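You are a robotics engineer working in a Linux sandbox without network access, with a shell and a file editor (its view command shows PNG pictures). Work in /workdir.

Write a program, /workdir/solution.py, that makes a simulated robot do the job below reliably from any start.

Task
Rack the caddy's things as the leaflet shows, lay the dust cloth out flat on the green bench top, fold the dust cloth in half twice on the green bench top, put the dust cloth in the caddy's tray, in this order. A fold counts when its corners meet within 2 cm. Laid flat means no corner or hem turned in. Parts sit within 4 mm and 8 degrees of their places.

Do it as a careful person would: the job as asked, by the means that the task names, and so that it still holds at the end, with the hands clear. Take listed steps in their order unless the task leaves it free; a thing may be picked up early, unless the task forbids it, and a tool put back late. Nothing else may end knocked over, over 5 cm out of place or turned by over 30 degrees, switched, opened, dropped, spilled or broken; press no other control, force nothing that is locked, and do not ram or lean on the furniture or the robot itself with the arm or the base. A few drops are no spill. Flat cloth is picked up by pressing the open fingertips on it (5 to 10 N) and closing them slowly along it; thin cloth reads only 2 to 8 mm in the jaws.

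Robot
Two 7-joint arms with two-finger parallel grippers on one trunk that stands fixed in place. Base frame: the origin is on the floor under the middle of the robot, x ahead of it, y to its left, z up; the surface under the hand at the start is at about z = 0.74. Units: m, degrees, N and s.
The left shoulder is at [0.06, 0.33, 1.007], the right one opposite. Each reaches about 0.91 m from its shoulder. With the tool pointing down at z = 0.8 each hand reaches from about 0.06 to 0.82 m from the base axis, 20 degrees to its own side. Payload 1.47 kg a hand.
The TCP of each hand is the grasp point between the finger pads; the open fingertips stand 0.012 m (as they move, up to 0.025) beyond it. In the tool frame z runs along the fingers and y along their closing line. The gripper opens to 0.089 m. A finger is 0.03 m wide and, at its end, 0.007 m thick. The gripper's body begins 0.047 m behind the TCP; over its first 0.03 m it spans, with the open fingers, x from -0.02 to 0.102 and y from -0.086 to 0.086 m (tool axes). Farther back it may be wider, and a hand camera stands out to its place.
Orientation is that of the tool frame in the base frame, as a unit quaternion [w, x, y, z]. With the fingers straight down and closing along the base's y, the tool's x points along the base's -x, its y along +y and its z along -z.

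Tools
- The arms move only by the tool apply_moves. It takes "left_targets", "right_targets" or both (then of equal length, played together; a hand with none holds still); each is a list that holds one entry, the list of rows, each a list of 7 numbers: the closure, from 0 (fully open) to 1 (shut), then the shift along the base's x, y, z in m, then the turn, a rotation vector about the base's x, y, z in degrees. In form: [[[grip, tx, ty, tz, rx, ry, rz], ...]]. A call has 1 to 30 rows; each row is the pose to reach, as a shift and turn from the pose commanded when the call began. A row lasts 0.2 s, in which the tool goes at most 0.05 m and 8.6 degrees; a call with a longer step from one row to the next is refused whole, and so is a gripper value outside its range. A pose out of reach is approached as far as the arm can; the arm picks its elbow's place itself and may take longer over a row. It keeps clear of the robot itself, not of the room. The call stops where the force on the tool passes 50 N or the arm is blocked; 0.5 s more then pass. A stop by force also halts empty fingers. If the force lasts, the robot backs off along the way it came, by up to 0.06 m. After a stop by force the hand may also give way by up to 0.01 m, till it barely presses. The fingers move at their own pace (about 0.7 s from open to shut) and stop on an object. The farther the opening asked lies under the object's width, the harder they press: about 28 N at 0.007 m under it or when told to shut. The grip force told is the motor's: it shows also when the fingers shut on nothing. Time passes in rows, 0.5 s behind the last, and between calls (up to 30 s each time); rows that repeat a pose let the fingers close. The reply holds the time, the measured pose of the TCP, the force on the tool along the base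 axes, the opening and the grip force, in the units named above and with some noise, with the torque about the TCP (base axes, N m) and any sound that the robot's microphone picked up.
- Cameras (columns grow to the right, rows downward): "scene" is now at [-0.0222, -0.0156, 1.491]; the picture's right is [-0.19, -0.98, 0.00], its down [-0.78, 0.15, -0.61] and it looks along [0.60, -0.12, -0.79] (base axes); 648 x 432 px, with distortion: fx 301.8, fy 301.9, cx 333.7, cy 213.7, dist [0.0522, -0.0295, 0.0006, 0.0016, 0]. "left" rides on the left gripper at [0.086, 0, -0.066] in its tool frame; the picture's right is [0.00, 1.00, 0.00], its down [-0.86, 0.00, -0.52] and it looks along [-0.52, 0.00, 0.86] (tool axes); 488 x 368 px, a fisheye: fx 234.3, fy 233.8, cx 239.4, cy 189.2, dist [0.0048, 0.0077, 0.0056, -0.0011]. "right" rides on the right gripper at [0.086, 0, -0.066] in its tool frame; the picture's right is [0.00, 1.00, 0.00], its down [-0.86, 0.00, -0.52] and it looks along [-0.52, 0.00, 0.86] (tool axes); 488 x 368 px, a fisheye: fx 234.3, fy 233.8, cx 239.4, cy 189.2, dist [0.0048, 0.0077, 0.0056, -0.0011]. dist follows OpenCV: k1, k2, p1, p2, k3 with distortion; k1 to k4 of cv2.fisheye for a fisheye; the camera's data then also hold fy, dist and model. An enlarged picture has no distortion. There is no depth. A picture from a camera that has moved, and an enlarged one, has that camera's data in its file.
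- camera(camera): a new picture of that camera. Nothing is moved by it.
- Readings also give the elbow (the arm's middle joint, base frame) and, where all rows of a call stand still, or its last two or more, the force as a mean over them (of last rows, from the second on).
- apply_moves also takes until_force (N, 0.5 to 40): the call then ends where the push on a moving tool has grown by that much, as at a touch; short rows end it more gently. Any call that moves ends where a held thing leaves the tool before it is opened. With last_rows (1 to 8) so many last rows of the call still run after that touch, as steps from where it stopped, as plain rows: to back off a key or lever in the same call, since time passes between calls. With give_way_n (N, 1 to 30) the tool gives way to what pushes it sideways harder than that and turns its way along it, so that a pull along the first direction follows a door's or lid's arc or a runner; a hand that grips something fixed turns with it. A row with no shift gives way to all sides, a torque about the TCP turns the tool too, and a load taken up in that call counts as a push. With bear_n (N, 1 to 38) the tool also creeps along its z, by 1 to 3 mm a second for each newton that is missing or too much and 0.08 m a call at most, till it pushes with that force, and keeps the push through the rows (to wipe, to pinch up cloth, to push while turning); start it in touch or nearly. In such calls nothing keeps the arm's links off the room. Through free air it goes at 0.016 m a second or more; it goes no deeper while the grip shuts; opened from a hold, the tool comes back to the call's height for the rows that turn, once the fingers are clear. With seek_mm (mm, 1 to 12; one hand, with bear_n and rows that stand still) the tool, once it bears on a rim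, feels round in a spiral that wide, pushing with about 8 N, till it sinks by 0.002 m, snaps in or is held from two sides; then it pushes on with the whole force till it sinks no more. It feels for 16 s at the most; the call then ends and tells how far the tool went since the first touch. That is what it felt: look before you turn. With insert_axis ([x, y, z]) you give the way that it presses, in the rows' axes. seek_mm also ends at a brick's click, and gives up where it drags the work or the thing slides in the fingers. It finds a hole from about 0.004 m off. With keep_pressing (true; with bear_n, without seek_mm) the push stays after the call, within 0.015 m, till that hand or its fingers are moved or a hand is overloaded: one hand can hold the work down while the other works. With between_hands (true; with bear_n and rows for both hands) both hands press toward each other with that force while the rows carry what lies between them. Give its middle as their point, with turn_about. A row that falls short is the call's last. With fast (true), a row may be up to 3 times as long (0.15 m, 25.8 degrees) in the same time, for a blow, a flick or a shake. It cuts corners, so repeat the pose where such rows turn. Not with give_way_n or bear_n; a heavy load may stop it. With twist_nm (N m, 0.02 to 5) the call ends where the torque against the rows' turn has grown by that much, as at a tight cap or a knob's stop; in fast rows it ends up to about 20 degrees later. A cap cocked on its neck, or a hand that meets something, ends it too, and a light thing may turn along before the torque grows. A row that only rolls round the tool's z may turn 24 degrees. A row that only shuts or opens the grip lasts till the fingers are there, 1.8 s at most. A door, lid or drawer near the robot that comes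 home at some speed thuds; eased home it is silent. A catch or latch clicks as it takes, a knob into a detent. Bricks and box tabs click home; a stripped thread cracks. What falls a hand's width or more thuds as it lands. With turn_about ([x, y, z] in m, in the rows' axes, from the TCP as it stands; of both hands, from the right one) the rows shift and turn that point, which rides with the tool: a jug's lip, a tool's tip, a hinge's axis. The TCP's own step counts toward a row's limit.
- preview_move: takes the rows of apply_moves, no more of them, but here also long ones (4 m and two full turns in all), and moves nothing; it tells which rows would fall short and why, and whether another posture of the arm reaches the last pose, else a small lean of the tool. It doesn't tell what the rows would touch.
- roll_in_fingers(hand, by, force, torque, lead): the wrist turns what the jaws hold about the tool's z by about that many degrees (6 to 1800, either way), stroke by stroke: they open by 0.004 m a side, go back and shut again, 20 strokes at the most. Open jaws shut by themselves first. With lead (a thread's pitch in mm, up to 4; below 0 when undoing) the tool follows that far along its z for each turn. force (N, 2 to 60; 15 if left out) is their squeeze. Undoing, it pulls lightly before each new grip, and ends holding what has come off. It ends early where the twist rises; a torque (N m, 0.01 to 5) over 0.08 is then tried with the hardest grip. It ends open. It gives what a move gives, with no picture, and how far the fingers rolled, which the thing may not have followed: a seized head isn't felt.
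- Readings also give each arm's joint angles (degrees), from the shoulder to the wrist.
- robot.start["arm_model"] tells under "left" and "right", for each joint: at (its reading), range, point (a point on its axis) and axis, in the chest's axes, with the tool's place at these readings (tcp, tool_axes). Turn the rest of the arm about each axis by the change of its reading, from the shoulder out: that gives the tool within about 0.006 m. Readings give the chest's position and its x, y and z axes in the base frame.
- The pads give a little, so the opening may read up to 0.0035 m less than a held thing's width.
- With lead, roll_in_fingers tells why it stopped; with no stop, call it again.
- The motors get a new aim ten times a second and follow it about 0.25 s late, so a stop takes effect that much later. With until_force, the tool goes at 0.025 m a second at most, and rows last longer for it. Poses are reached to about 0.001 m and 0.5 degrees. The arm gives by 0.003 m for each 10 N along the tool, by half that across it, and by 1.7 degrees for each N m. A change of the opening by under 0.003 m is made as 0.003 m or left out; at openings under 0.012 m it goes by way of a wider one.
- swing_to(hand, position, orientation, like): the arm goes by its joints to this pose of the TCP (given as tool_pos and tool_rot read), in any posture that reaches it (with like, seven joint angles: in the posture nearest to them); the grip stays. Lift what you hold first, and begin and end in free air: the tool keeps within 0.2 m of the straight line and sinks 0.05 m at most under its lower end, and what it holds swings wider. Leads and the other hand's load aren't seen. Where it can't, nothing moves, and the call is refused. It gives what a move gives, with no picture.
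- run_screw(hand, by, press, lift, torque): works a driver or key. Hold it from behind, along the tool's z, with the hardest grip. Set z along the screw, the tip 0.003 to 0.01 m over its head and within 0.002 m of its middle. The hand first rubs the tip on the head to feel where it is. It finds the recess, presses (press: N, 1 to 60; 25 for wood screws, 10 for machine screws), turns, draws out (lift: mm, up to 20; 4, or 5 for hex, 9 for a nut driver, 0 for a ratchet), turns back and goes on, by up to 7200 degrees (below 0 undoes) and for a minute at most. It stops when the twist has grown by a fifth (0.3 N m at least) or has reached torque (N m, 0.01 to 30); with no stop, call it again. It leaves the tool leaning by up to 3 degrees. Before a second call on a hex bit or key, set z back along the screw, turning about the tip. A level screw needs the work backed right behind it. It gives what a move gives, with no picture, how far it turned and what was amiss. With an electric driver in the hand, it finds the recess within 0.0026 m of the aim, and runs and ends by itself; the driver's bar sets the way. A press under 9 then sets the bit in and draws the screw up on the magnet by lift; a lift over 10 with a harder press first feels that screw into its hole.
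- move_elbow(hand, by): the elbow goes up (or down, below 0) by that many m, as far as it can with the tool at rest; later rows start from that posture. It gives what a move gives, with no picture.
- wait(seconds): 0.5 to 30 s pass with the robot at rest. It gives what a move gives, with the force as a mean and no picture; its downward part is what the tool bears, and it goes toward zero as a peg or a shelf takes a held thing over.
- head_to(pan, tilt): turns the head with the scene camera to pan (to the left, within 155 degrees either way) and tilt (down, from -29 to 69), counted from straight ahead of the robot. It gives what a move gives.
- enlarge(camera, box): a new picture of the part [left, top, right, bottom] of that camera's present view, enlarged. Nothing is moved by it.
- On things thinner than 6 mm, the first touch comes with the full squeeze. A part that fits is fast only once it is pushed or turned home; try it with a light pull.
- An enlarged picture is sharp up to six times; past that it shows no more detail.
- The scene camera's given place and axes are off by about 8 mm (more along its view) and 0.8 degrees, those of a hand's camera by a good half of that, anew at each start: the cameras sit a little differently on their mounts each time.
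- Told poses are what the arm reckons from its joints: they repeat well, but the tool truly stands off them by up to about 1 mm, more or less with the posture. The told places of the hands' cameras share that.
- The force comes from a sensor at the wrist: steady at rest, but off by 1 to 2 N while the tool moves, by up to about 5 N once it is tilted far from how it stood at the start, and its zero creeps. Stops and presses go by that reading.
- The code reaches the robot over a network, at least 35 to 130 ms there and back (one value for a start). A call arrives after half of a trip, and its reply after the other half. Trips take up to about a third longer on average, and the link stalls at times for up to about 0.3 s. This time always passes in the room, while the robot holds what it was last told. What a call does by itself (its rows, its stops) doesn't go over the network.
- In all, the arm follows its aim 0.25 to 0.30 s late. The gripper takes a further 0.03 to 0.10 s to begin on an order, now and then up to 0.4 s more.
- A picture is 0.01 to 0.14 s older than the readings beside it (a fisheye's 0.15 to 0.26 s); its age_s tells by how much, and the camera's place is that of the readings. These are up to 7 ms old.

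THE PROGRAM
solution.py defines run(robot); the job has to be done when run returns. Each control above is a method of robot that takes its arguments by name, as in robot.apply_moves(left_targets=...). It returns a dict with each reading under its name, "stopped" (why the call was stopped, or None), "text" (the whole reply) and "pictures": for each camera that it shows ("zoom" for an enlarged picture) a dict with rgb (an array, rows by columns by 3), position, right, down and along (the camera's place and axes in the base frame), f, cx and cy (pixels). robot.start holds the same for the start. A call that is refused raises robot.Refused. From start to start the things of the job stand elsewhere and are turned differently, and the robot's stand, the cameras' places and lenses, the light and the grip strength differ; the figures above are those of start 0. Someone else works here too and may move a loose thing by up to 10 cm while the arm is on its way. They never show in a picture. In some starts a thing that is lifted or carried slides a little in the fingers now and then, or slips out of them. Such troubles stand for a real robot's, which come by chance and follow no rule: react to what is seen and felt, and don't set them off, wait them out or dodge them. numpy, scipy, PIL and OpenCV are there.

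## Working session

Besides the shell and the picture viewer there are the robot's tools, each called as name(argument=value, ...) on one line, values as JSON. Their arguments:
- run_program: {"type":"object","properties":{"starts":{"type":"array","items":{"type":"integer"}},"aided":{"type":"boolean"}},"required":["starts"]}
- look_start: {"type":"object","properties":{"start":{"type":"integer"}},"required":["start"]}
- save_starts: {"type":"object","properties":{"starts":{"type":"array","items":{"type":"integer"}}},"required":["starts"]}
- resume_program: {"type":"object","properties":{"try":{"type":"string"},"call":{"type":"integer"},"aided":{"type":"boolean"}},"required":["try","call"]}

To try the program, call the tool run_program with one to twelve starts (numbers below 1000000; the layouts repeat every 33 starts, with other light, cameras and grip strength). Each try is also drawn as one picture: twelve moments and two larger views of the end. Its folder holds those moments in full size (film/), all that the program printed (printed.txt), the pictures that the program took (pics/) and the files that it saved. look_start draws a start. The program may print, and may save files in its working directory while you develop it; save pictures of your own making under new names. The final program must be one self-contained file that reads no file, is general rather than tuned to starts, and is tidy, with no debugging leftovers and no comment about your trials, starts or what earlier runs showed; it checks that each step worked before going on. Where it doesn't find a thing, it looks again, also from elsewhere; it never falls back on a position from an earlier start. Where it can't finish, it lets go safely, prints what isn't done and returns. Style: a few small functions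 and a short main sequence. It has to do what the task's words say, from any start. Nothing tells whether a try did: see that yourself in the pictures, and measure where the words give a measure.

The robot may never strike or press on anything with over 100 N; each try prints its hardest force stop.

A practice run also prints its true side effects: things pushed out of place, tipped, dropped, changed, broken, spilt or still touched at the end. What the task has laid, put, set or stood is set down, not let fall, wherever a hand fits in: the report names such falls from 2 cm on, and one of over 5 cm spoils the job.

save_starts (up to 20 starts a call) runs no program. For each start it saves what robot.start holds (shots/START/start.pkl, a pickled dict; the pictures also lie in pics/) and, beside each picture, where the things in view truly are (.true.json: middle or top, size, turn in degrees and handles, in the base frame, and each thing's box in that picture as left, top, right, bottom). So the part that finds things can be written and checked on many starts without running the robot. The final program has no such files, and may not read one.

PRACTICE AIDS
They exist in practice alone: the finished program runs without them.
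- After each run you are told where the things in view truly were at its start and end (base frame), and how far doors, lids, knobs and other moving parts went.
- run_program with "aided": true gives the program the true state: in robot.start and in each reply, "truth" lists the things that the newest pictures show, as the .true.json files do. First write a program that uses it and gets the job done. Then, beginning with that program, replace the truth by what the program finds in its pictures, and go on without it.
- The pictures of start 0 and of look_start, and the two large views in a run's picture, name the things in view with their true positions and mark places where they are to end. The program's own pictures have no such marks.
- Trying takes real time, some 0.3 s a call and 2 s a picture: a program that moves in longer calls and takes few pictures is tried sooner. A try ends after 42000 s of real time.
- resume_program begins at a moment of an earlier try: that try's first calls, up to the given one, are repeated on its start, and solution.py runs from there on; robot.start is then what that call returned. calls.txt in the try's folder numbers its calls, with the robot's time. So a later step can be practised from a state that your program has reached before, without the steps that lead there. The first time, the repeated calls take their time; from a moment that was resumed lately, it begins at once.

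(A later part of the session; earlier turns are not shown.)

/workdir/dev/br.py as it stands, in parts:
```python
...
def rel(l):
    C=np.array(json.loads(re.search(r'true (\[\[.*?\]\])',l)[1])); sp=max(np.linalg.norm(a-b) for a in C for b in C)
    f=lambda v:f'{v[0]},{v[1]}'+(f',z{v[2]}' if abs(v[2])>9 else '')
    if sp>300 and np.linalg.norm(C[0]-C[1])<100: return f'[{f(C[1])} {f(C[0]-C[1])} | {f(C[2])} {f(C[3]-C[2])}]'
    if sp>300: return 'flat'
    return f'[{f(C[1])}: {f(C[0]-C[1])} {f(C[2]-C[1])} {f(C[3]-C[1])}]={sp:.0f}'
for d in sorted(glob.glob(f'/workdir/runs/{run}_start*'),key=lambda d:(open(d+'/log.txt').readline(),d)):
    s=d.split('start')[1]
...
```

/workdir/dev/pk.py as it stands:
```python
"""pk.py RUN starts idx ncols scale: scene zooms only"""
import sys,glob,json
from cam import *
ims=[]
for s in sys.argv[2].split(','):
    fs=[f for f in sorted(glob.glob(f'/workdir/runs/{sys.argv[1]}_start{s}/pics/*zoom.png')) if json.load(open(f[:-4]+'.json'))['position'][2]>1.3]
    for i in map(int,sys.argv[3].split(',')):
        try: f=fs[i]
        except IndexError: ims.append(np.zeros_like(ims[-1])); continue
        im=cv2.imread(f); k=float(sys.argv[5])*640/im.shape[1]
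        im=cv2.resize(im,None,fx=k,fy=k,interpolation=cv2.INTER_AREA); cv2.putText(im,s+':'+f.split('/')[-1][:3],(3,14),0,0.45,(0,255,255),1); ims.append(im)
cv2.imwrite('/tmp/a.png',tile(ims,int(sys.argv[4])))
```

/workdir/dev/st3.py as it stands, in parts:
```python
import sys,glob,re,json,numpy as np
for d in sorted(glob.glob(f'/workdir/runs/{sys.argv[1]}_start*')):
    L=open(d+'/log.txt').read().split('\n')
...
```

run_program(starts=[7,59,29,44,14,38,5,40,16,55,26,65], aided=true)

```text
start 7: the program ran to its end; ended at 545 s after 286 calls; force stops 0; side effects: none; picture: runs/025_start7/film.png
truly, at the start (base frame, m): blue tester pot middle [0.424, -0.289, 0.774], turned -80.0 degrees; green tester pot middle [0.568, -0.265, 0.774], turned -80.0 degrees; red tester pot middle [0.592, -0.409, 0.774], turned -80.0 degrees; roller sleeve middle [0.52, -0.421, 0.796], turned -170.0 degrees; roller sleeve middle [0.448, -0.433, 0.796], turned -170.0 degrees; yellow edging tape middle [0.547, -0.342, 0.758], turned -170.0 degrees; purple edging tape middle [0.468, -0.355, 0.758], turned -170.0 degrees; sanding sponge middle [0.496, -0.277, 0.783], turned 100.0 degrees; dust cloth middle [0.6, 0.289, 0.757], its own corners [[0.718, 0.391, 0.745], [0.507, 0.397, 0.745], [0.469, 0.197, 0.755], [0.697, 0.183, 0.745]], 42% lying open; green bench top top [0.671, -0.02, 0.74], turned -90.0 degrees; caddy's tray top [0.508, -0.349, 0.746], turned -170.0 degrees; paint caddy middle [0.517, -0.405, 0.775], turned -170.0 degrees; cloth tray middle [0.6, 0.287, 0.748], turned -93.0 degrees
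truly, at the end (base frame, m): blue tester pot middle [0.599, -0.484, 0.774], turned 7.0 degrees; green tester pot middle [0.53, -0.496, 0.774], turned 0.0 degrees; red tester pot middle [0.459, -0.509, 0.774], turned -80.0 degrees; roller sleeve middle [0.451, -0.566, 0.816], turned -171.0 degrees; roller sleeve middle [0.627, -0.535, 0.816], turned -170.0 degrees; yellow edging tape middle [0.573, -0.545, 0.778], turned 164.0 degrees; purple edging tape middle [0.573, -0.545, 0.802], turned -175.0 degrees; sanding sponge middle [0.511, -0.556, 0.783], turned 10.0 degrees; dust cloth middle [0.496, -0.347, 0.757], its own corners [[0.408, -0.283, 0.755], [0.424, -0.28, 0.75], [0.411, -0.278, 0.754], [0.414, -0.276, 0.754]], 22% lying open; green bench top top [0.671, -0.02, 0.74], turned -90.0 degrees; caddy's tray top [0.504, -0.35, 0.746], turned -170.0 degrees; cloth tray middle [0.6, 0.287, 0.748], turned -93.0 degrees

start 59: the program ran to its end; ended at 586 s after 306 calls; force stops 0; side effects: none; picture: runs/025_start59/film.png
truly, at the start (base frame, m): blue tester pot middle [0.507, -0.251, 0.774], turned 4.0 degrees; green tester pot middle [0.496, -0.105, 0.774], turned 4.0 degrees; red tester pot middle [0.642, -0.095, 0.774], turned 4.0 degrees; roller sleeve middle [0.647, -0.168, 0.796], turned -86.0 degrees; roller sleeve middle [0.652, -0.24, 0.796], turned -86.0 degrees; yellow edging tape middle [0.571, -0.133, 0.758], turned -86.0 degrees; purple edging tape middle [0.577, -0.213, 0.758], turned -86.0 degrees; sanding sponge middle [0.501, -0.178, 0.783], turned -176.0 degrees; dust cloth middle [0.643, 0.312, 0.757], its own corners [[0.699, 0.457, 0.745], [0.51, 0.363, 0.745], [0.571, 0.168, 0.755], [0.778,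 0.263, 0.745]], 43% lying open; green bench top top [0.721, 0.03, 0.74], turned -90.0 degrees; caddy's tray top [0.574, -0.173, 0.746], turned -86.0 degrees; paint caddy middle [0.631, -0.169, 0.775], turned -86.0 degrees; cloth tray middle [0.644, 0.31, 0.748], turned -65.0 degrees
truly, at the end (base frame, m): blue tester pot middle [0.714, -0.094, 0.774], turned 97.0 degrees; green tester pot middle [0.72, -0.166, 0.774], turned 132.0 degrees; red tester pot middle [0.725, -0.238, 0.774], turned 76.0 degrees; roller sleeve middle [0.768, -0.072, 0.816], turned -81.0 degrees; roller sleeve middle [0.781, -0.251, 0.816], turned -82.0 degrees; yellow edging tape middle [0.773, -0.126, 0.778], turned -108.0 degrees; purple edging tape middle [0.773, -0.126, 0.802], turned -94.0 degrees; sanding sponge middle [0.779, -0.192, 0.783], turned -86.0 degrees; dust cloth middle [0.558, -0.166, 0.757], its own corners [[0.479, -0.115, 0.747], [0.486, -0.099, 0.754], [0.484, -0.094, 0.756], [0.493, -0.085, 0.753]], 24% lying open; green bench top top [0.721, 0.03, 0.74], turned -90.0 degrees; caddy's tray top [0.572, -0.176, 0.746], turned -86.0 degrees; cloth tray middle [0.644, 0.31, 0.748], turned -65.0 degrees

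start 29: the program ran to its end; ended at 494 s after 277 calls; force stops 0; side effects: none; picture: runs/025_start29/film.png
truly, at the start (base frame, m): blue tester pot middle [0.651, -0.517, 0.774], turned 36.0 degrees; green tester pot middle [0.566, -0.398, 0.774], turned 36.0 degrees; red tester pot middle [0.685, -0.313, 0.774], turned 36.0 degrees; roller sleeve middle [0.727, -0.372, 0.796], turned -54.0 degrees; roller sleeve middle [0.77, -0.432, 0.796], turned -54.0 degrees; yellow edging tape middle [0.644, -0.382, 0.758], turned -54.0 degrees; purple edging tape middle [0.691, -0.448, 0.758], turned -54.0 degrees; sanding sponge middle [0.609, -0.458, 0.783], turned -144.0 degrees; dust cloth middle [0.658, 0.351, 0.757], its own corners [[0.757, 0.471, 0.745], [0.549, 0.441, 0.745], [0.545, 0.237, 0.755], [0.772, 0.262, 0.745]], 43% lying open; green bench top top [0.821, 0.03, 0.74], turned -90.0 degrees; caddy's tray top [0.668, -0.415, 0.746], turned -54.0 degrees; cloth tray middle [0.659, 0.349, 0.748], turned -83.0 degrees
truly, at the end (base frame, m): blue tester pot middle [0.73, -0.258, 0.774], turned -46.0 degrees; green tester pot middle [0.774, -0.314, 0.774], turned -37.0 degrees; red tester pot middle [0.82, -0.37, 0.774], turned 14.0 degrees; roller sleeve middle [0.763, -0.209, 0.816], turned -44.0 degrees; roller sleeve middle [0.875, -0.349, 0.816], turned -42.0 degrees; yellow edging tape middle [0.797, -0.25, 0.778], turned 4.0 degrees; purple edging tape middle [0.797, -0.251, 0.802], turned -41.0 degrees; sanding sponge middle [0.837, -0.302, 0.783], turned -51.0 degrees; dust cloth middle [0.662, -0.394, 0.756], its own corners [[0.679, -0.29, 0.758], [0.672, -0.294, 0.765], [0.684, -0.289, 0.768], [0.679,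 -0.292, 0.771]], 24% lying open; green bench top top [0.821, 0.03, 0.74], turned -90.0 degrees; caddy's tray top [0.661, -0.406, 0.746], turned -51.0 degrees; cloth tray middle [0.659, 0.349, 0.748], turned -83.0 degrees

start 44: the program ran to its end; ended at 512 s after 270 calls; force stops 0; side effects: none; picture: runs/025_start44/film.png
truly, at the start (base frame, m): blue tester pot middle [0.413, -0.173, 0.774], turned -38.0 degrees; green tester pot middle [0.502, -0.058, 0.774], turned -38.0 degrees; red tester pot middle [0.617, -0.147, 0.774], turned -38.0 degrees; roller sleeve middle [0.573, -0.205, 0.796], turned -128.0 degrees; roller sleeve middle [0.528, -0.262, 0.796], turned -128.0 degrees; yellow edging tape middle [0.539, -0.128, 0.758], turned -128.0 degrees; purple edging tape middle [0.49, -0.192, 0.758], turned -128.0 degrees; sanding sponge middle [0.457, -0.116, 0.783], turned 142.0 degrees; dust cloth middle [0.618, 0.216, 0.757], its own corners [[0.719, 0.336, 0.745], [0.51, 0.308, 0.745], [0.504, 0.105, 0.755], [0.731, 0.127, 0.745]], 42% lying open; green bench top top [0.671, -0.02, 0.74], turned -90.0 degrees; caddy's tray top [0.515, -0.16, 0.746], turned -128.0 degrees; cloth tray middle [0.619, 0.214, 0.748], turned -84.0 degrees; paint caddy middle [0.56, -0.195, 0.775], turned -128.0 degrees
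truly, at the end (base frame, m): blue tester pot middle [0.68, -0.2, 0.774], turned 51.0 degrees; green tester pot middle [0.636, -0.257, 0.774], turned 42.0 degrees; red tester pot middle [0.593, -0.314, 0.774], turned 8.0 degrees; roller sleeve middle [0.626, -0.362, 0.816], turned -129.0 degrees; roller sleeve middle [0.735, -0.218, 0.816], turned -118.0 degrees; yellow edging tape middle [0.702, -0.262, 0.778], turned -153.0 degrees; purple edging tape middle [0.702, -0.262, 0.802], turned -130.0 degrees; sanding sponge middle [0.661, -0.314, 0.783], turned -127.0 degrees; dust cloth middle [0.506, -0.154, 0.753], its own corners [[0.495, -0.045, 0.758], [0.498, -0.051, 0.761], [0.512, -0.047, 0.761], [0.522, -0.048, 0.756]], 26% lying open; green bench top top [0.671, -0.02, 0.74], turned -90.0 degrees; caddy's tray top [0.519, -0.166, 0.746], turned -127.0 degrees; cloth tray middle [0.619, 0.214, 0.748], turned -84.0 degrees

start 14: the program ran to its end; ended at 494 s after 288 calls; force stops 0; side effects: none; picture: runs/025_start14/film.png
truly, at the start (base frame, m): blue tester pot middle [0.634, -0.598, 0.774], turned 94.0 degrees; green tester pot middle [0.488, -0.608, 0.774], turned 94.0 degrees; red tester pot middle [0.478, -0.462, 0.774], turned 94.0 degrees; roller sleeve middle [0.551, -0.457, 0.796], turned 4.0 degrees; roller sleeve middle [0.624, -0.452, 0.796], turned 4.0 degrees; yellow edging tape middle [0.516, -0.533, 0.758], turned 4.0 degrees; purple edging tape middle [0.596, -0.527, 0.758], turned 4.0 degrees; sanding sponge middle [0.561, -0.603, 0.783], turned -86.0 degrees; dust cloth middle [0.44, 0.288, 0.757], its own corners [[0.544, 0.405, 0.745], [0.335, 0.383, 0.745], [0.323, 0.18, 0.755], [0.551,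 0.196, 0.745]], 43% lying open; green bench top top [0.571, 0.03, 0.74], turned -90.0 degrees; caddy's tray top [0.556, -0.53, 0.746], turned 4.0 degrees; leaflet middle [0.72, 0.08, 0.873], turned -94.0 degrees; cloth tray middle [0.441, 0.286, 0.748], turned -85.0 degrees; paint caddy middle [0.552, -0.473, 0.775], turned 4.0 degrees
truly, at the end (base frame, m): blue tester pot middle [0.476, -0.387, 0.774], turned 2.0 degrees; green tester pot middle [0.548, -0.383, 0.774], turned 11.0 degrees; red tester pot middle [0.62, -0.377, 0.774], turned 72.0 degrees; roller sleeve middle [0.453, -0.333, 0.816], turned -3.0 degrees; roller sleeve middle [0.633, -0.321, 0.816], turned 1.0 degrees; yellow edging tape middle [0.508, -0.328, 0.778], turned 62.0 degrees; purple edging tape middle [0.508, -0.328, 0.802], turned 23.0 degrees; sanding sponge middle [0.575, -0.326, 0.783], turned 3.0 degrees; dust cloth middle [0.553, -0.528, 0.757], its own corners [[0.486, -0.454, 0.747], [0.486, -0.46, 0.761], [0.486, -0.448, 0.762], [0.492, -0.436, 0.759]], 24% lying open; green bench top top [0.571, 0.03, 0.74], turned -90.0 degrees; caddy's tray top [0.556, -0.53, 0.746], turned 4.0 degrees; cloth tray middle [0.441, 0.286, 0.748], turned -85.0 degrees

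start 38: the program ran to its end; ended at 511 s after 286 calls; force stops 0; side effects: none; picture: runs/025_start38/film.png
truly, at the start (base frame, m): blue tester pot middle [0.785, -0.399, 0.774], turned 158.0 degrees; green tester pot middle [0.731, -0.535, 0.774], turned 158.0 degrees; red tester pot middle [0.595, -0.481, 0.774], turned 158.0 degrees; roller sleeve middle [0.622, -0.413, 0.796], turned 68.0 degrees; roller sleeve middle [0.649, -0.345, 0.796], turned 68.0 degrees; yellow edging tape middle [0.675, -0.477, 0.758], turned 68.0 degrees; purple edging tape middle [0.705, -0.403, 0.758], turned 68.0 degrees; sanding sponge middle [0.758, -0.467, 0.783], turned -22.0 degrees; dust cloth middle [0.604, 0.391, 0.757], its own corners [[0.715, 0.502, 0.745], [0.504, 0.492, 0.745], [0.481, 0.29, 0.755], [0.708, 0.293, 0.745]], 42% lying open; green bench top top [0.671, 0.03, 0.74], turned -90.0 degrees; leaflet middle [0.799, 0.004, 0.873], turned -86.0 degrees; cloth tray middle [0.604, 0.389, 0.748], turned -88.0 degrees
truly, at the end (base frame, m): blue tester pot middle [0.522, -0.456, 0.774], turned 70.0 degrees; green tester pot middle [0.547, -0.389, 0.774], turned 78.0 degrees; red tester pot middle [0.574, -0.322, 0.774], turned 94.0 degrees; roller sleeve middle [0.527, -0.285, 0.816], turned 70.0 degrees; roller sleeve middle [0.463, -0.453, 0.816], turned 65.0 degrees; yellow edging tape middle [0.482, -0.403, 0.778], turned 116.0 degrees; purple edging tape middle [0.482, -0.402, 0.802], turned 90.0 degrees; sanding sponge middle [0.506, -0.342, 0.783], turned 70.0 degrees; dust cloth middle [0.708, -0.425, 0.756], its own corners [[0.799, -0.382, 0.747], [0.792, -0.383, 0.749], [0.8, -0.381, 0.749], [0.806, -0.389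, 0.75]], 23% lying open; green bench top top [0.671, 0.03, 0.74], turned -90.0 degrees; caddy's tray top [0.686, -0.44, 0.746], turned 70.0 degrees; cloth tray middle [0.604, 0.389, 0.748], turned -88.0 degrees

start 5: the program ran to its end; ended at 502 s after 270 calls; force stops 0; side effects: none; picture: runs/025_start5/film.png
truly, at the start (base frame, m): blue tester pot middle [0.785, -0.399, 0.774], turned 158.0 degrees; green tester pot middle [0.731, -0.534, 0.774], turned 158.0 degrees; red tester pot middle [0.595, -0.481, 0.774], turned 158.0 degrees; roller sleeve middle [0.622, -0.413, 0.796], turned 68.0 degrees; roller sleeve middle [0.649, -0.345, 0.796], turned 68.0 degrees; yellow edging tape middle [0.675, -0.477, 0.758], turned 68.0 degrees; purple edging tape middle [0.705, -0.402, 0.758], turned 68.0 degrees; sanding sponge middle [0.758, -0.467, 0.783], turned -22.0 degrees; dust cloth middle [0.604, 0.392, 0.757], its own corners [[0.714, 0.502, 0.745], [0.504, 0.492, 0.745], [0.481, 0.29, 0.755], [0.708, 0.293, 0.745]], 42% lying open; green bench top top [0.671, 0.03, 0.74], turned -90.0 degrees; caddy's tray top [0.69, -0.44, 0.746], turned 68.0 degrees
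truly, at the end (base frame, m): blue tester pot middle [0.521, -0.455, 0.774], turned 69.0 degrees; green tester pot middle [0.546, -0.389, 0.774], turned 79.0 degrees; red tester pot middle [0.572, -0.321, 0.774], turned 94.0 degrees; roller sleeve middle [0.528, -0.285, 0.816], turned 70.0 degrees; roller sleeve middle [0.463, -0.452, 0.816], turned 69.0 degrees; yellow edging tape middle [0.483, -0.402, 0.778], turned 115.0 degrees; purple edging tape middle [0.482, -0.402, 0.802], turned 90.0 degrees; sanding sponge middle [0.506, -0.34, 0.783], turned 68.0 degrees; dust cloth middle [0.689, -0.433, 0.758], its own corners [[0.791, -0.407, 0.747], [0.779, -0.398, 0.749], [0.789, -0.403, 0.748], [0.793, -0.407, 0.749]], 22% lying open; green bench top top [0.671, 0.03, 0.74], turned -90.0 degrees; caddy's tray top [0.685, -0.44, 0.746], turned 69.0 degrees; cloth tray middle [0.604, 0.389, 0.748], turned -88.0 degrees

start 40: the program ran to its end; ended at 492 s after 269 calls; force stops 0; side effects: none; picture: runs/025_start40/film.png
truly, at the start (base frame, m): blue tester pot middle [0.424, -0.289, 0.774], turned -80.0 degrees; green tester pot middle [0.568, -0.265, 0.774], turned -80.0 degrees; red tester pot middle [0.592, -0.409, 0.774], turned -80.0 degrees; roller sleeve middle [0.52, -0.421, 0.796], turned -170.0 degrees; roller sleeve middle [0.448, -0.433, 0.796], turned -170.0 degrees; yellow edging tape middle [0.547, -0.342, 0.758], turned -170.0 degrees; purple edging tape middle [0.468, -0.355, 0.758], turned -170.0 degrees; sanding sponge middle [0.496, -0.277, 0.783], turned 100.0 degrees; dust cloth middle [0.6, 0.289, 0.757], its own corners [[0.718, 0.391, 0.745], [0.507, 0.397, 0.745], [0.469, 0.197, 0.755], [0.697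, 0.183, 0.745]], 42% lying open; green bench top top [0.671, -0.02, 0.74], turned -90.0 degrees; caddy's tray top [0.508, -0.349, 0.746], turned -170.0 degrees; paint caddy middle [0.517, -0.405, 0.775], turned -170.0 degrees
truly, at the end (base frame, m): blue tester pot middle [0.602, -0.488, 0.774], turned 8.0 degrees; green tester pot middle [0.532, -0.5, 0.774], turned -1.0 degrees; red tester pot middle [0.461, -0.511, 0.774], turned -38.0 degrees; roller sleeve middle [0.452, -0.569, 0.816], turned -171.0 degrees; roller sleeve middle [0.629, -0.54, 0.816], turned -172.0 degrees; yellow edging tape middle [0.575, -0.549, 0.778], turned 164.0 degrees; purple edging tape middle [0.575, -0.549, 0.802], turned -177.0 degrees; sanding sponge middle [0.512, -0.56, 0.783], turned 9.0 degrees; dust cloth middle [0.495, -0.349, 0.759], its own corners [[0.425, -0.278, 0.753], [0.424, -0.285, 0.761], [0.421, -0.279, 0.763], [0.424, -0.271, 0.767]], 23% lying open; green bench top top [0.671, -0.02, 0.74], turned -90.0 degrees; caddy's tray top [0.508, -0.353, 0.746], turned -171.0 degrees; cloth tray middle [0.6, 0.287, 0.748], turned -93.0 degrees

start 16: the program ran to its end; ended at 511 s after 270 calls; force stops 0; side effects: none; picture: runs/025_start16/film.png
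truly, at the start (base frame, m): blue tester pot middle [0.531, -0.4, 0.774], turned -81.0 degrees; green tester pot middle [0.676, -0.377, 0.774], turned -81.0 degrees; red tester pot middle [0.699, -0.521, 0.774], turned -81.0 degrees; roller sleeve middle [0.627, -0.533, 0.796], turned -171.0 degrees; roller sleeve middle [0.554, -0.544, 0.796], turned -171.0 degrees; yellow edging tape middle [0.655, -0.454, 0.758], turned -171.0 degrees; purple edging tape middle [0.575, -0.467, 0.758], turned -171.0 degrees; sanding sponge middle [0.603, -0.389, 0.783], turned 99.0 degrees; dust cloth middle [0.597, 0.217, 0.757], its own corners [[0.739, 0.282, 0.745], [0.537, 0.345, 0.745], [0.446, 0.163, 0.755], [0.661, 0.088, 0.745]], 43% lying open; green bench top top [0.721, -0.12, 0.74], turned -90.0 degrees; caddy's tray top [0.615, -0.461, 0.746], turned -171.0 degrees; cloth tray middle [0.596, 0.214, 0.748], turned -109.0 degrees; paint caddy middle [0.624, -0.517, 0.775], turned -171.0 degrees
truly, at the end (base frame, m): blue tester pot middle [0.709, -0.591, 0.774], turned 179.0 degrees; green tester pot middle [0.638, -0.604, 0.774], turned -6.0 degrees; red tester pot middle [0.567, -0.614, 0.774], turned -33.0 degrees; roller sleeve middle [0.736, -0.643, 0.816], turned -172.0 degrees; roller sleeve middle [0.559, -0.672, 0.816], turned -172.0 degrees; yellow edging tape middle [0.682, -0.653, 0.778], turned 162.0 degrees; purple edging tape middle [0.682, -0.653, 0.802], turned -178.0 degrees; sanding sponge middle [0.617, -0.665, 0.783], turned 10.0 degrees; dust cloth middle [0.62, -0.45, 0.753], its own corners [[0.687, -0.366, 0.747], [0.678, -0.37, 0.749], [0.688, -0.359, 0.748], [0.698, -0.367, 0.749]], 25% lying open; green bench top top [0.721,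 -0.12, 0.74], turned -90.0 degrees; caddy's tray top [0.614, -0.457, 0.746], turned -170.0 degrees; cloth tray middle [0.596, 0.214, 0.748], turned -109.0 degrees

start 55: the program ran to its end; ended at 498 s after 269 calls; force stops 0; side effects: none; picture: runs/025_start55/film.png
truly, at the start (base frame, m): blue tester pot middle [0.573, -0.645, 0.774], turned 54.0 degrees; green tester pot middle [0.455, -0.56, 0.774], turned 54.0 degrees; red tester pot middle [0.54, -0.441, 0.774], turned 54.0 degrees; roller sleeve middle [0.599, -0.484, 0.796], turned -36.0 degrees; roller sleeve middle [0.659, -0.527, 0.796], turned -36.0 degrees; yellow edging tape middle [0.524, -0.52, 0.758], turned -36.0 degrees; purple edging tape middle [0.589, -0.567, 0.758], turned -36.0 degrees; sanding sponge middle [0.514, -0.603, 0.783], turned -126.0 degrees; dust cloth middle [0.645, 0.241, 0.757], its own corners [[0.751, 0.356, 0.745], [0.541, 0.338, 0.745], [0.526, 0.135, 0.755], [0.753, 0.147, 0.745]], 43% lying open; green bench top top [0.771, -0.02, 0.74], turned -90.0 degrees; caddy's tray top [0.557, -0.543, 0.746], turned -36.0 degrees; paint caddy middle [0.59, -0.497, 0.775], turned -36.0 degrees; cloth tray middle [0.645, 0.239, 0.748], turned -86.0 degrees; leaflet middle [0.928, 0.009, 0.873], turned -98.0 degrees
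truly, at the end (base frame, m): blue tester pot middle [0.584, -0.381, 0.774], turned -36.0 degrees; green tester pot middle [0.644, -0.423, 0.774], turned -26.0 degrees; red tester pot middle [0.702, -0.465, 0.774], turned 29.0 degrees; roller sleeve middle [0.602, -0.325, 0.816], turned -36.0 degrees; roller sleeve middle [0.747, -0.43, 0.816], turned -36.0 degrees; yellow edging tape middle [0.647, -0.355, 0.778], turned 19.0 degrees; purple edging tape middle [0.646, -0.356, 0.802], turned -16.0 degrees; sanding sponge middle [0.701, -0.395, 0.783], turned -36.0 degrees; dust cloth middle [0.548, -0.535, 0.76], its own corners [[0.551, -0.433, 0.747], [0.547, -0.44, 0.759], [0.551, -0.432, 0.761], [0.556, -0.429, 0.763]], 23% lying open; green bench top top [0.771, -0.02, 0.74], turned -90.0 degrees; caddy's tray top [0.557, -0.543, 0.746], turned -36.0 degrees; cloth tray middle [0.645, 0.239, 0.748], turned -86.0 degrees

start 26: the program ran to its end; ended at 514 s after 276 calls; force stops 0; side effects: none; picture: runs/025_start26/film.png
truly, at the start (base frame, m): blue tester pot middle [0.507, -0.251, 0.774], turned 4.0 degrees; green tester pot middle [0.496, -0.105, 0.774], turned 4.0 degrees; red tester pot middle [0.642, -0.095, 0.774], turned 4.0 degrees; roller sleeve middle [0.647, -0.168, 0.796], turned -86.0 degrees; roller sleeve middle [0.652, -0.24, 0.796], turned -86.0 degrees; yellow edging tape middle [0.571, -0.133, 0.758], turned -86.0 degrees; purple edging tape middle [0.577, -0.213, 0.758], turned -86.0 degrees; sanding sponge middle [0.501, -0.178, 0.783], turned -176.0 degrees; dust cloth middle [0.643, 0.312, 0.757], its own corners [[0.699, 0.457, 0.745], [0.51, 0.363, 0.745], [0.571, 0.168, 0.755], [0.778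, 0.263, 0.745]], 43% lying open; green bench top top [0.721, 0.03, 0.74], turned -90.0 degrees; caddy's tray top [0.574, -0.173, 0.746], turned -86.0 degrees; cloth tray middle [0.644, 0.31, 0.748], turned -65.0 degrees; paint caddy middle [0.631, -0.169, 0.775], turned -86.0 degrees
truly, at the end (base frame, m): blue tester pot middle [0.711, -0.095, 0.774], turned 97.0 degrees; green tester pot middle [0.718, -0.166, 0.774], turned 87.0 degrees; red tester pot middle [0.723, -0.238, 0.774], turned 42.0 degrees; roller sleeve middle [0.779, -0.252, 0.816], turned -82.0 degrees; roller sleeve middle [0.767, -0.072, 0.816], turned -83.0 degrees; yellow edging tape middle [0.771, -0.127, 0.778], turned -110.0 degrees; purple edging tape middle [0.771, -0.127, 0.802], turned -94.0 degrees; sanding sponge middle [0.777, -0.193, 0.783], turned -86.0 degrees; dust cloth middle [0.556, -0.169, 0.757], its own corners [[0.492, -0.091, 0.748], [0.488, -0.1, 0.748], [0.482, -0.102, 0.749], [0.495, -0.088, 0.748]], 24% lying open; green bench top top [0.721, 0.03, 0.74], turned -90.0 degrees; caddy's tray top [0.57, -0.176, 0.746], turned -86.0 degrees; cloth tray middle [0.645, 0.312, 0.748], turned -64.0 degrees

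start 65: the program ran to its end; ended at 497 s after 269 calls; force stops 0; side effects: cloth tray was pushed out of place; picture: runs/025_start65/film.png
truly, at the start (base frame, m): blue tester pot middle [0.469, -0.366, 0.774], turned -74.0 degrees; green tester pot middle [0.61, -0.325, 0.774], turned -74.0 degrees; red tester pot middle [0.651, -0.465, 0.774], turned -74.0 degrees; roller sleeve middle [0.58, -0.485, 0.796], turned -164.0 degrees; roller sleeve middle [0.51, -0.506, 0.796], turned -164.0 degrees; yellow edging tape middle [0.599, -0.404, 0.758], turned -164.0 degrees; purple edging tape middle [0.521, -0.427, 0.758], turned -164.0 degrees; sanding sponge middle [0.54, -0.345, 0.783], turned 106.0 degrees; dust cloth middle [0.523, 0.187, 0.757], its own corners [[0.638, 0.293, 0.745], [0.427, 0.291, 0.745], [0.396, 0.09, 0.755], [0.624, 0.084, 0.745]], 43% lying open; green bench top top [0.671, -0.12, 0.74], turned -90.0 degrees; caddy's tray top [0.56, -0.415, 0.746], turned -164.0 degrees; paint caddy middle [0.576, -0.47, 0.775], turned -164.0 degrees; cloth tray middle [0.523, 0.185, 0.748], turned -91.0 degrees
truly, at the end (base frame, m): blue tester pot middle [0.667, -0.543, 0.774], turned 17.0 degrees; green tester pot middle [0.599, -0.562, 0.774], turned 10.0 degrees; red tester pot middle [0.53, -0.582, 0.774], turned -28.0 degrees; roller sleeve middle [0.528, -0.641, 0.816], turned -162.0 degrees; roller sleeve middle [0.7, -0.591, 0.816], turned -163.0 degrees; yellow edging tape middle [0.648, -0.607, 0.778], turned 167.0 degrees; purple edging tape middle [0.648, -0.607, 0.802], turned -172.0 degrees; sanding sponge middle [0.587, -0.625, 0.783], turned 16.0 degrees; dust cloth middle [0.562, -0.411, 0.756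], its own corners [[0.644, -0.318, 0.767], [0.639, -0.313, 0.766], [0.577, -0.397, 0.756], [0.516, -0.456, 0.747]], 29% lying open; green bench top top [0.671, -0.12, 0.74], turned -90.0 degrees; caddy's tray top [0.558, -0.42, 0.746], turned -164.0 degrees; cloth tray middle [0.426, 0.153, 0.748], turned -96.0 degrees
```

```bash
cd /workdir; dev/py br.py 025; cat > dev/st7.py <<'E'
"""st7.py RUN: fold 1 stages (c0-c1 | c3-c2)"""
import sys,glob,re,json,numpy as np
for d in sorted(glob.glob(f'/workdir/runs/{sys.argv[1]}_start*')):
    L=open(d+'/log.txt').read().split('\n'); T=lambda l:np.array(json.loads(re.search(r'true (\[\[.*?\]\])',l)[1]))
    if 'FLAT' not in L: continue
    i=L.index('FLAT'); F=T(L[i-1]); S=[T(l) for l in L if l.startswith('  f1')]; f=lambda v:','.join(map(str,v))
    if len(S)<5: continue
    print(d.split('start')[1].rjust(3),'moved',f((S[0]-F)[:,0]),'| hang',f(S[1][0]-S[1][1]),f(S[1][3]-S[1][2]),'|',*[f(C[0]-C[1])+' '+f(C[3]-C[2])+' |' for C in S[2:5]])
E
dev/py st7.py 025
```

```text
== 14(14) 0 take9 ins23 ~ !LOST lay d87 d11 
  strip [ -9 -40] [10,124 2,9 | -31,-211 1,5] 
  F[8,122: 3,9 -8,3 1,6]=16 171x165 drag[-7 -2] E[1,118: 2,10 -8,5 0,11]=13 172x166 P[-23,122: 2,9 -9,6,z11 -1,13,z12]=18 169x166 lay2/-21/90 I[-65,75,z15: 0,6,z-14 1,12 8,23]=24 o.24 H=25 o.24
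== 16(16) 0 take8 ins11 lay d80 d13 
  strip [ -7 -88] [13,76 2,12 | -30,-257 1,6] 
  F[9,73: 2,12 -9,12 4,15]=16 174x153 drag[-7 -7] E[2,65: 2,12 -9,12 3,17]=17 174x154 P[-20,59: 2,12 -9,13 3,18]=18 171x155 lay-80/-15/0 I[-78,-76: -10,-3 -12,-9 -21,1]=21 o.25 H=20 o.25
== 26(26) 0 take8 ins9 lay d82 d13 
  strip [ -9 -14] [8,149 2,8 | -29,-186 7,2] 
  F[9,147: 1,9 -4,-3 11,2]=16 165x158 drag[-12   0] E[-2,147: 0,8 -6,-4 7,3]=15 167x162 P[-29,154: 2,8 -7,-4 5,5,z12]=17 162x165 lay5/-4/0 I[-82,-81: -8,5 1,-5 -11,7]=17 o.24 H=19 o.24
== 29(29) 0 take8 ins10 lay d78 d13 
  strip [-7 18] [14,180 2,9 | -23,-151 0,1] 
  F[11,181: 2,9 2,3 6,5]=9 164x163 drag[-7 -1] E[4,178: 2,10 3,7 6,7]=10 165x164 P[-30,166: 1,10 1,8 2,8,z10]=13 161x165 lay-52/-12/90 I[-82,80,z20: 1,8 4,12 3,7]=13 o.24 H=13 o.24
== 5(5) 0 take8 ins8 lay d83 d13 
  strip [ -9 -30] [10,133 5,12 | -31,-201 2,7] 
  F[3,129: 5,12 -2,6 4,9]=13 168x158 drag[-7 -3] E[-3,125: 4,12 -2,7 4,11]=13 169x159 P[-18,136: 6,12 0,8 5,12]=14 166x160 lay-109/-10/-90 I[74,-71: -5,-13 -2,-11 -3,-15]=15 o.22 H=17 o.22
== 7(7) 0 take8 ins8 lay d91 d13 
  strip [-14 -17] [18,151 -16,3 | -30,-181 -2,-4] 
  F[12,150: -15,3 -11,0 -6,3]=15 164x165 drag[-7 -2] E[6,148: -16,3 -11,1 -7,3]=16 165x165 P[-19,143: -14,2 -11,0 -8,3]=17 161x164 lay9/-4/-90 I[67,-83: 17,0 13,-4 9,-6]=18 o.23 H=17 o.22
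== 38(5) 1 take8 ins17 lay d103 d11 
  strip [ -9 -32] [10,131 3,11 | -28,-203 1,6] 
  F[6,130: 3,11 -6,4 0,3]=12 172x154 drag[-7  2] E[0,131: 3,12 -6,5 0,7]=13 173x156 P[-13,141: 4,11 -6,6 0,8]=12 170x158 lay-110/-10/-90 I[89,-78: 3,-6 6,-7 0,-14]=14 o.24 H=15 o.23
== 40(7) 1 take8 ins8 lay d82 d12 
  strip [ -9 -23] [12,143 4,8 | -32,-190 3,3] 
  F[8,142: 3,8 -5,-2 0,5]=15 167x161 drag[-7 -3] E[1,138: 3,8 -5,0 0,8]=12 168x161 P[-23,142: 3,8 -7,1 -3,8]=14 168x165 lay9/-5/-90 I[72,-80,z16: -2,-6 2,-7 -2,-15]=17 o.22 H=16 o.23
== 44(11) 1 take8 ins10 lay d88 d13 
  strip [-11 -97] [7,66 1,9 | -30,-266 1,2] 
  F[3,65: 0,8 0,4 9,8]=14 166x160 drag[-9 -4] E[-5,59: -1,9 0,5 8,10]=15 166x159 P[-24,51: -1,9 -1,5,z10 7,11]=15 166x160 lay-37/-17/0 I[-80,-77,z16: -5,-5 -12,9 -16,17]=25 o.26 H=27 o.26
== 55(22) 1 take8 ins8 lay d79 d13 
  strip [ -7 -67] [13,95 3,10 | -29,-239 0,6] 
  F[8,93: 2,11 -4,3 4,7]=12 168x158 drag[-7 -2] E[2,90: 2,10 -3,4 4,9]=10 169x158 P[-21,101: 3,11 -3,6 4,12]=14 170x159 lay-35/-23/90 I[-68,77,z16: 0,8,z-11 -1,8 1,14]=18 o.23 H=17 o.23
== 59(26) 1 take10 ins12 !PUT BACK ~ !LOST lay d79 d13 
  strip [ -7 -51] [12,109 3,13 | -25,-218 2,0] 
  F[10,109: 3,13 -3,0 8,7]=18 167x158 drag[-8 -3] E[3,106: 1,12 -5,1 7,9]=14 168x158 P[-24,102: 2,13 -6,2 5,11]=16 166x159 lay5/-9/0 I[-84,-83,z10: 14,-8 -5,-2 -13,8]=32 o.23 H=34 o.24
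== 65(32) 1 take8 ins9 lay d66 d12 
  strip [  -7 -119] [13,46 1,9 | -28,-286 1,2] 
  F[2,28: -1,11 101,0,z22 30,-89]=115 166x152 drag[-7 93] E[13,89,z14: 1,5 103,-24,z23 12,-61]=110 169x130 P[-34,46: -1,-1 103,-25,z29 21,-69]=112 165x133 lay-73/-16/0 I[-107,-80,z20: -4,6 83,63 158,103,z-19]=190 o.29 H=190 o.29
 14 moved -23,25,18,-29 | hang 9,11,-2 25,3,1 | 1,10,-2 7,5,-1 | 3,9,0 5,6,-1 | 3,9,-2 1,5,-2 |
 16 moved -23,23,22,-25 | hang 17,12,-2 21,5,2 | 2,11,-3 4,6,-1 | 2,11,1 4,6,-1 | 3,12,-2 1,6,-2 |
 26 moved -25,20,19,-28 | hang 9,11,-4 18,5,1 | 2,9,-3 6,5,2 | 2,8,-2 3,3,5 | 1,8,-1 7,2,1 |
 29 moved -26,20,23,-24 | hang 9,10,-3 11,3,-3 | 3,9,-3 3,2,-2 | 2,9,0 3,1,-3 | 3,9,-2 0,1,-2 |
 38 moved -21,23,24,-23 | hang 8,12,-3 16,4,1 | 2,12,-2 7,5,-1 | 2,11,1 5,6,-2 | 3,11,-2 1,6,-2 |
 40 moved -22,24,21,-25 | hang 17,9,-2 21,0,0 | 2,9,-3 10,2,-2 | 3,8,0 7,2,-3 | 3,8,-1 3,3,-7 |
 44 moved -25,21,21,-25 | hang 16,10,-2 24,1,-1 | 4,10,-3 7,3,-2 | 2,9,-4 4,3,-2 | 0,9,-2 1,2,-1 |
  5 moved -27,22,21,-27 | hang 25,12,-1 30,5,2 | 1,12,-1 8,6,-3 | 4,11,1 7,6,-2 | 5,12,-2 1,7,-2 |
 55 moved -22,24,24,-23 | hang 14,12,-1 28,6,0 | 1,11,-2 6,6,-2 | 2,10,0 5,6,-2 | 2,11,-1 0,6,-4 |
 59 moved -22,24,23,-22 | hang 10,14,-2 16,-2,-2 | 3,14,-3 4,-1,-2 | 3,13,-1 4,1,-1 | 2,13,-2 2,0,-1 |
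 65 moved -22,25,26,-22 | hang 8,10,-3 18,1,0 | 2,9,-3 6,2,-2 | 2,10,-1 4,2,-3 | 2,9,-2 1,2,-3 |
  7 moved -25,31,18,-28 | hang 16,4,-20 17,-5,-1 | 3,2,-18 9,-5,-3 | -4,3,-20 9,-4,-5 | -16,3,-2 -1,-4,-4 |
```

```bash
cd /workdir; sed -n '/^zone/,/^FOLD2/p' runs/025_start65/log.txt | cut -c1-250; dev/py pk.py 025 65 0,1,2 3 0.7
```

```text
zone 0.353 -0.137 true 0.351
foot [ 0.378 -0.2  ]
SHORT left pinch [ 0.465  0.278  0.776 91.135  0.244 -0.079  0.   ] 0.005 0 [6.2, 6.0, 1.1, 142.1, -0.4, 31.9, 98.8]
SHORT right pinch [ 0.432  0.112  0.782 91.344 -0.277 30.585  0.   ] 0.007 1 [24.2, 26.2, 23.2, 122.2, 43.1, 17.1, -87.4]
pinched t=275.2 l:[0.462, 0.2789, 0.7712] [91.0, -0.0, 0.0] F[-0.5, 0.4, -1.1] T[-0.05, -0.08, 0.01] w0.0023 g25.6 r:[0.431, 0.1093, 0.7761] [91.0, -0.0, 30.0] F[0.0, 0.5, 0.3] T[-0.11, 0.0, 0.01] w0.0023 g26.0 
taut 0.145 t=284.6 l:[0.5196, 0.011, 1.1017] [90.0, 1.0, -1.0] F[-0.2, -1.8, -0.8] T[-0.08, -0.03, 0.01] w0.0023 g25.8 r:[0.5198, -0.2844, 1.1001] [90.0, -0.0, -0.0] F[0.1, 2.4, 0.4] T[0.02, 0.01, 0.01] w0.0023 g25.3 
seen t 305.1 c [ 119. -155.] size [274. 320.] yaw 2.1 area 0.758 dent 66
   true [[263, 21, 1], [-12, 13, -69], [-19, -311, -72], [255, -320, 1]] top 0.746 open 0.83 spread 436
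drawn t=316.9 l:[0.6759, 0.0021, 0.7419] [-90.0, 10.0, 0.0] F[-1.3, -0.1, 3.1] T[-0.04, -0.02, 0.01] w0.0 g20.7 r:[0.6748, -0.2768, 0.7424] [90.0, 10.0, 0.0] F[-0.9, 0.0, 3.5] T[-0.07, 0.03, 0.0] w0.0 g20.5 
SHORT left withdraw [  0.676   0.032   0.87  -89.919  10.301   0.088   0.   ] 0.004 0 [12.6, 40.5, 21.1, 76.8, -22.1, 57.3, -51.2]
seen t 328.4 c [ 175. -147.] size [338. 332.] yaw 1.3 area 0.975 dent 12
   true [[350, 32, 1], [7, 23, 1], [10, -312, 1], [351, -304, 1]] top 0.747 open 1.0 spread 484
FLAT
SHORT left pinch [  0.531   0.003   0.772 -89.676   0.325  -0.161   0.   ] 0.007 0 [15.6, 34.1, 21.6, 103.1, -16.6, 45.8, -44.1]
SHORT right pinch [ 0.532 -0.287  0.772 90.081  0.081 -0.243  0.   ] 0.004 0 [14.7, 17.0, -9.3, 127.6, 4.5, 35.9, -88.1]
pinched t=341.7 l:[0.5296, 0.005, 0.7655] [-90.0, -0.0, -0.0] F[-0.7, 0.0, -1.2] T[-0.01, -0.1, 0.0] w0.0023 g26.1 r:[0.531, -0.2865, 0.7679] [90.0, -0.0, -0.0] F[0.2, -0.1, 0.6] T[0.02, 0.04, 0.02] w0.0023 g23.5 
  f1a true [[328, 34, 1], [32, 23, 1], [36, -312, 1], [329, -307, 1]] top 0.784 open 0.88 spread 453
  f1b true [[-16, 38, 10], [-24, 28, 13], [-26, -304, 12], [-8, -303, 12]] top 0.921 open 0.1 spread 342
  f1c true [[-8, 37, -50], [-10, 28, -47], [-11, -306, -47], [-5, -304, -49]] top 0.856 open 0.17 spread 343
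  f1c true [[-19, 53, -4], [-21, 43, -3], [-22, -288, -48], [-18, -286, -51]] top 0.796 open 0.4 spread 341
  f1c true [[15, 55, 1], [13, 46, 3], [-28, -286, -2], [-27, -284, -5]] top 0.768 open 0.5 spread 344
strip [-0.0069 -0.119  -7.    ]
  peek true [[14, 55, 1], [13, 46, 3], [-28, -286, -2], [-27, -284, -5]] top 0.768 open 0.51 spread 344
joints [50.3, 37.3, 34.5, 96.2, -78.8, 71.1, -149.3]
SHORT left grip_hem [ 0.383 -0.267  0.725 90.    50.     0.     0.085] 0.125 0 [74.1, 37.2, 4.8, 92.7, -65.3, 59.2, -151.9]
SHORT left grip_hem [ 0.385 -0.267  0.767 90.    50.     0.     0.085] 0.004 1 [72.5, 48.6, 3.6, 86.4, -68.8, 54.6, -147.8]
SHORT left grip_hem [ 0.349 -0.267  0.742 90.    50.     0.     0.   ] 0.016 1 [75.0, 49.9, 3.3, 87.0, -69.8, 56.4, -144.0]
hem t=372.3 l:[0.3615, -0.2663, 0.7525] [90.0, 51.0, 0.0] F[0.3, -0.4, -0.8] T[0.04, -0.16, 0.07] w0.0122 g0.0 
  hem true [[10, 50, 1], [9, 40, 3], [-9, -291, 2], [-11, -289, 1]] top 0.768 open 0.49 spread 342
arch t=376.0 l:[0.382, -0.1233, 0.8546] [-187.0, 44.0, -4.0] F[0.9, -0.4, -1.5] T[0.05, -0.08, 0.02] w0.0019 g26.0 r:[0.4784, -0.1391, 0.8544] [-7.0, 0.0, -0.0] F[-0.2, -0.1, 0.4] T[0.02, 0.03, 0.05] w0.0023 g23.6 
  peek true [[1, 38, 1], [1, 28, 3], [71, -131, 119], [115, -243, 15]] top 0.877 open 0.33 spread 303
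arch t=379.9 l:[0.4015, 0.0166, 0.7578] [-104.0, 37.0, -10.0] F[0.6, -1.3, 1.8] T[-0.01, -0.19, -0.01] w0.0023 g25.8 r:[0.5082, -0.0005, 0.7569] [-97.0, 0.0, -0.0] F[-0.6, 0.3, 0.8] T[0.0, 0.06, 0.06] w0.0023 g23.5 
  peek true [[1, 39, 1], [2, 28, 3], [80, 44, 7], [36, -62, 7]] top 0.782 open 0.25 spread 115
caddy [   0.5647   -0.4812 -163.2159] 0.8065
survey t 398.2 racked 8 loose 0 pu:0.86/1.0 sp:0.81/1.0 sl:0.75/1.0 sl:0.77/1.0 bl:0.85/1.0 gr:0.8/1.0 re:0.82/1.0
  cerr [1.7 0.8] -0.2 items bl(-73,146) gr(0,145) pu(-35,202) re(72,145) ro(91,201) ro(-90,202) sa(29,201) ye(-36,202)
seen t 401.8 c [ 93. -40.] size [166. 152.] yaw 1.4 area 0.219 dent 188
   true [[1, 39, 1], [2, 28, 3], [103, 28, 25], [32, -61, 10]] top 0.781 open 0.25 spread 114
FOLD2
```

View /tmp/a.png

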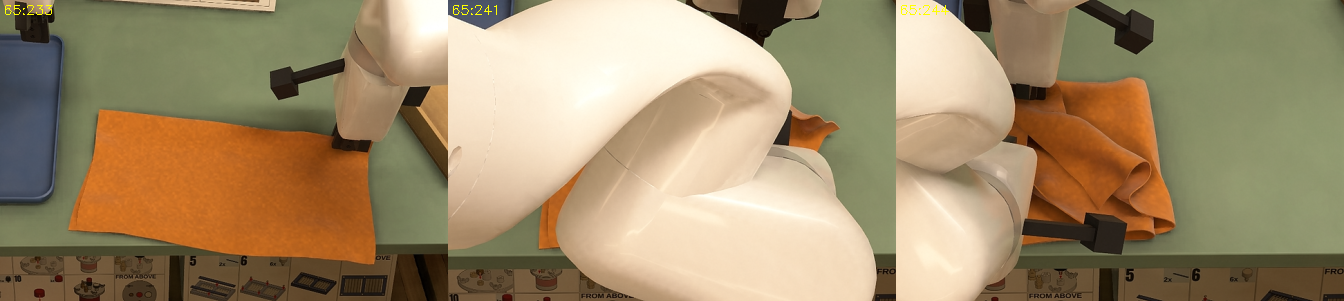

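```bash
cd /workdir; sed -n '/^FOLD2/,$p' runs/025_start65/log.txt | cut -c1-200 | grep -v "^caddy\|survey\|cerr"; dev/py pk.py 025 65 3,4,5 3 0.6; grep -h "^zone" runs/02[345]_start*/log.txt | wc -l; cat dev/kcheck.py | head -70; tail -12 dev/pc.py
```

```text
FOLD2
  peek true [[1, 39, 1], [2, 28, 3], [103, 28, 25], [32, -61, 10]] top 0.781 open 0.25 spread 114
drag [-7.     92.6667]
dragged t=414.7 r:[0.4029, 0.0024, 0.746] [90.0, 10.0, 0.0] F[0.3, -2.2, 5.6] T[-0.06, 0.04, 0.01] w0.0 g20.8 
seen t 419.2 c [91. 16.] size [169. 130.] yaw -5.9 area 0.19 dent 210
   true [[14, 94, 9], [13, 89, 14], [116, 65, 37], [25, 28, 9]] top 0.791 open 0.21 spread 106
EVEN
SHORT right push_to_edge [0.571 0.03  0.73  0.    0.    0.    0.089] 0.012 2 [26.5, 44.9, 11.0, 87.6, -9.0, 47.2, 40.0]
SHORT right push_to_edge [0.511 0.03  0.77  0.    0.    0.    0.089] 0.012 1 [29.2, 34.1, 10.5, 101.7, -9.5, 46.1, 45.1]
seen t 428.7 c [70. -6.] size [167. 135.] yaw -0.6 area 0.194 dent 205
   true [[-17, 65, 2], [-15, 65, 8], [89, 42, 33], [3, -2, 9]] top 0.787 open 0.22 spread 108
jut 0.015
SHORT right push_to_edge [0.544 0.008 0.73  0.    0.    0.    0.089] 0.012 1 [27.8, 38.8, 8.4, 98.0, -7.1, 42.5, 39.5]
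SHORT right push_to_edge [0.496 0.008 0.77  0.    0.    0.    0.089] 0.012 1 [29.9, 29.7, 8.4, 108.8, -7.3, 43.3, 42.8]
seen t 437.9 c [ 52. -25.] size [165. 133.] yaw 0.0 area 0.189 dent 207
   true [[-35, 45, 0], [-34, 46, 6], [69, 21, 35], [-13, -23, 7]] top 0.789 open 0.22 spread 107
jut 0.027
PUSHED
joints [36.5, -10.2, 25.1, 152.2, -79.1, 39.2, 38.0]
hem t=449.0 r:[0.3502, 0.0026, 0.7455] [90.0, 50.0, -0.0] F[-3.4, -3.2, 8.5] T[-0.11, 0.27, -0.08] w0.0053 g11.3 
  hem true [[-31, 37, 1], [-28, 47, 14], [55, 12, 24], [-11, -22, 19]] top 0.787 open 0.21 spread 90
  peek true [[30, -9, 374], [52, -1, 381], [84, -75, 317], [12, -136, 158]] top 1.122 open 0.09 spread 141
lay yaw -73.2159 bearing -16.6745 rack 0.0
  peek true [[256, -517, 247], [270, -543, 255], [208, -589, 190], [126, -540, 29]] top 0.996 open 0.1 spread 144
laid t=465.3 r:[0.5947, -0.4179, 0.7602] [17.0, 8.0, -27.0] F[-0.3, -0.5, 4.5] T[0.01, 0.0, -0.02] w0.0042 g26.0 
joints [24.7, 28.5, -27.5, 120.6, -29.6, 28.9, 9.7]
  peek true [[299, -384, 40], [295, -404, 50], [225, -451, 26], [170, -518, 7]] top 0.796 open 0.26 spread 186
INTRAY t 472.8 true [[-111, -74, 22], [-107, -80, 20], [-24, -17, 11], [51, 23, 1]] top 0.79 open 0.29 spread 190
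wall [-0.0434 -0.1137] shift [-0.0031  0.0659] lever -0.000 t=481.7 r:[0.5711, -0.3585, 0.7614] [-163.0, -0.0, 0.0] F[-0.5, 1.6, 0.6] T[-0.01, 0.0, 0.17] w0.0061 g25.7 
SHORT right slide_caddy [   0.568   -0.293    0.762 -163.216    0.       0.       0.   ] 0.004 1 [28.1, 25.4, -25.0, 118.7, 15.9, 39.2, 156.6]
slid t=483.6 r:[0.5689, -0.2974, 0.7615] [-164.0, -0.0, -1.0] F[0.2, -3.1, 0.7] T[-0.07, 0.07, -0.16] w0.0061 g25.4 
SHORT right grip [   0.569   -0.297    0.762 -163.788   -0.033   -0.583    0.022] 0.004 0 [28.4, 25.3, -24.9, 118.7, 15.7, 39.3, 156.6]
HOME t 494.1 true [[-111, -74, 21], [-107, -81, 20], [-25, -17, 10], [50, 23, 1]] top 0.789 open 0.29 spread 190
36
"""Kinematic check of solution.py with perception stubbed by the given patch file."""
import sys,os; sys.path.insert(0,'/workdir/dev')
from fake import *
for i in map(int,sys.argv[2:]):
    os.makedirs(f'/tmp/f/start{i}',exist_ok=True);os.chdir(f'/tmp/f/start{i}');ns={};exec(open('/workdir/solution.py').read(),ns);f=Fake(i);ns['F']=f;exec(open(sys.argv[1]).read(),ns);ns['run'](f);print(i,'t',round(f.r['t']),'calls',f.calls,'bad',f.bad)
Outline.__init__=init; Outline.near_side=lambda s,y:x0-.03
_mv=Rig.move
def mv(s,p,*a,**k):
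    b=F.bad; F.bad=min(F.bad,0); r=_mv(s,p,*a,**k)
    if F.bad: print('   in',sys._getframe(1).f_code.co_name,sys._getframe(2).f_code.co_name,F.bad)
    F.bad+=b; return r or 'until_force' in k
Rig.move=mv
_pr=pressing
def pressing(*a):
    p=_pr(*a)
    if abs(p.yaw-a[3])>1 or np.hypot(p.lean_x,p.lean_y)>40: print('PRESS',START,a[0],round(p.yaw-a[3]),round(np.hypot(p.lean_x,p.lean_y)))
    return p
```

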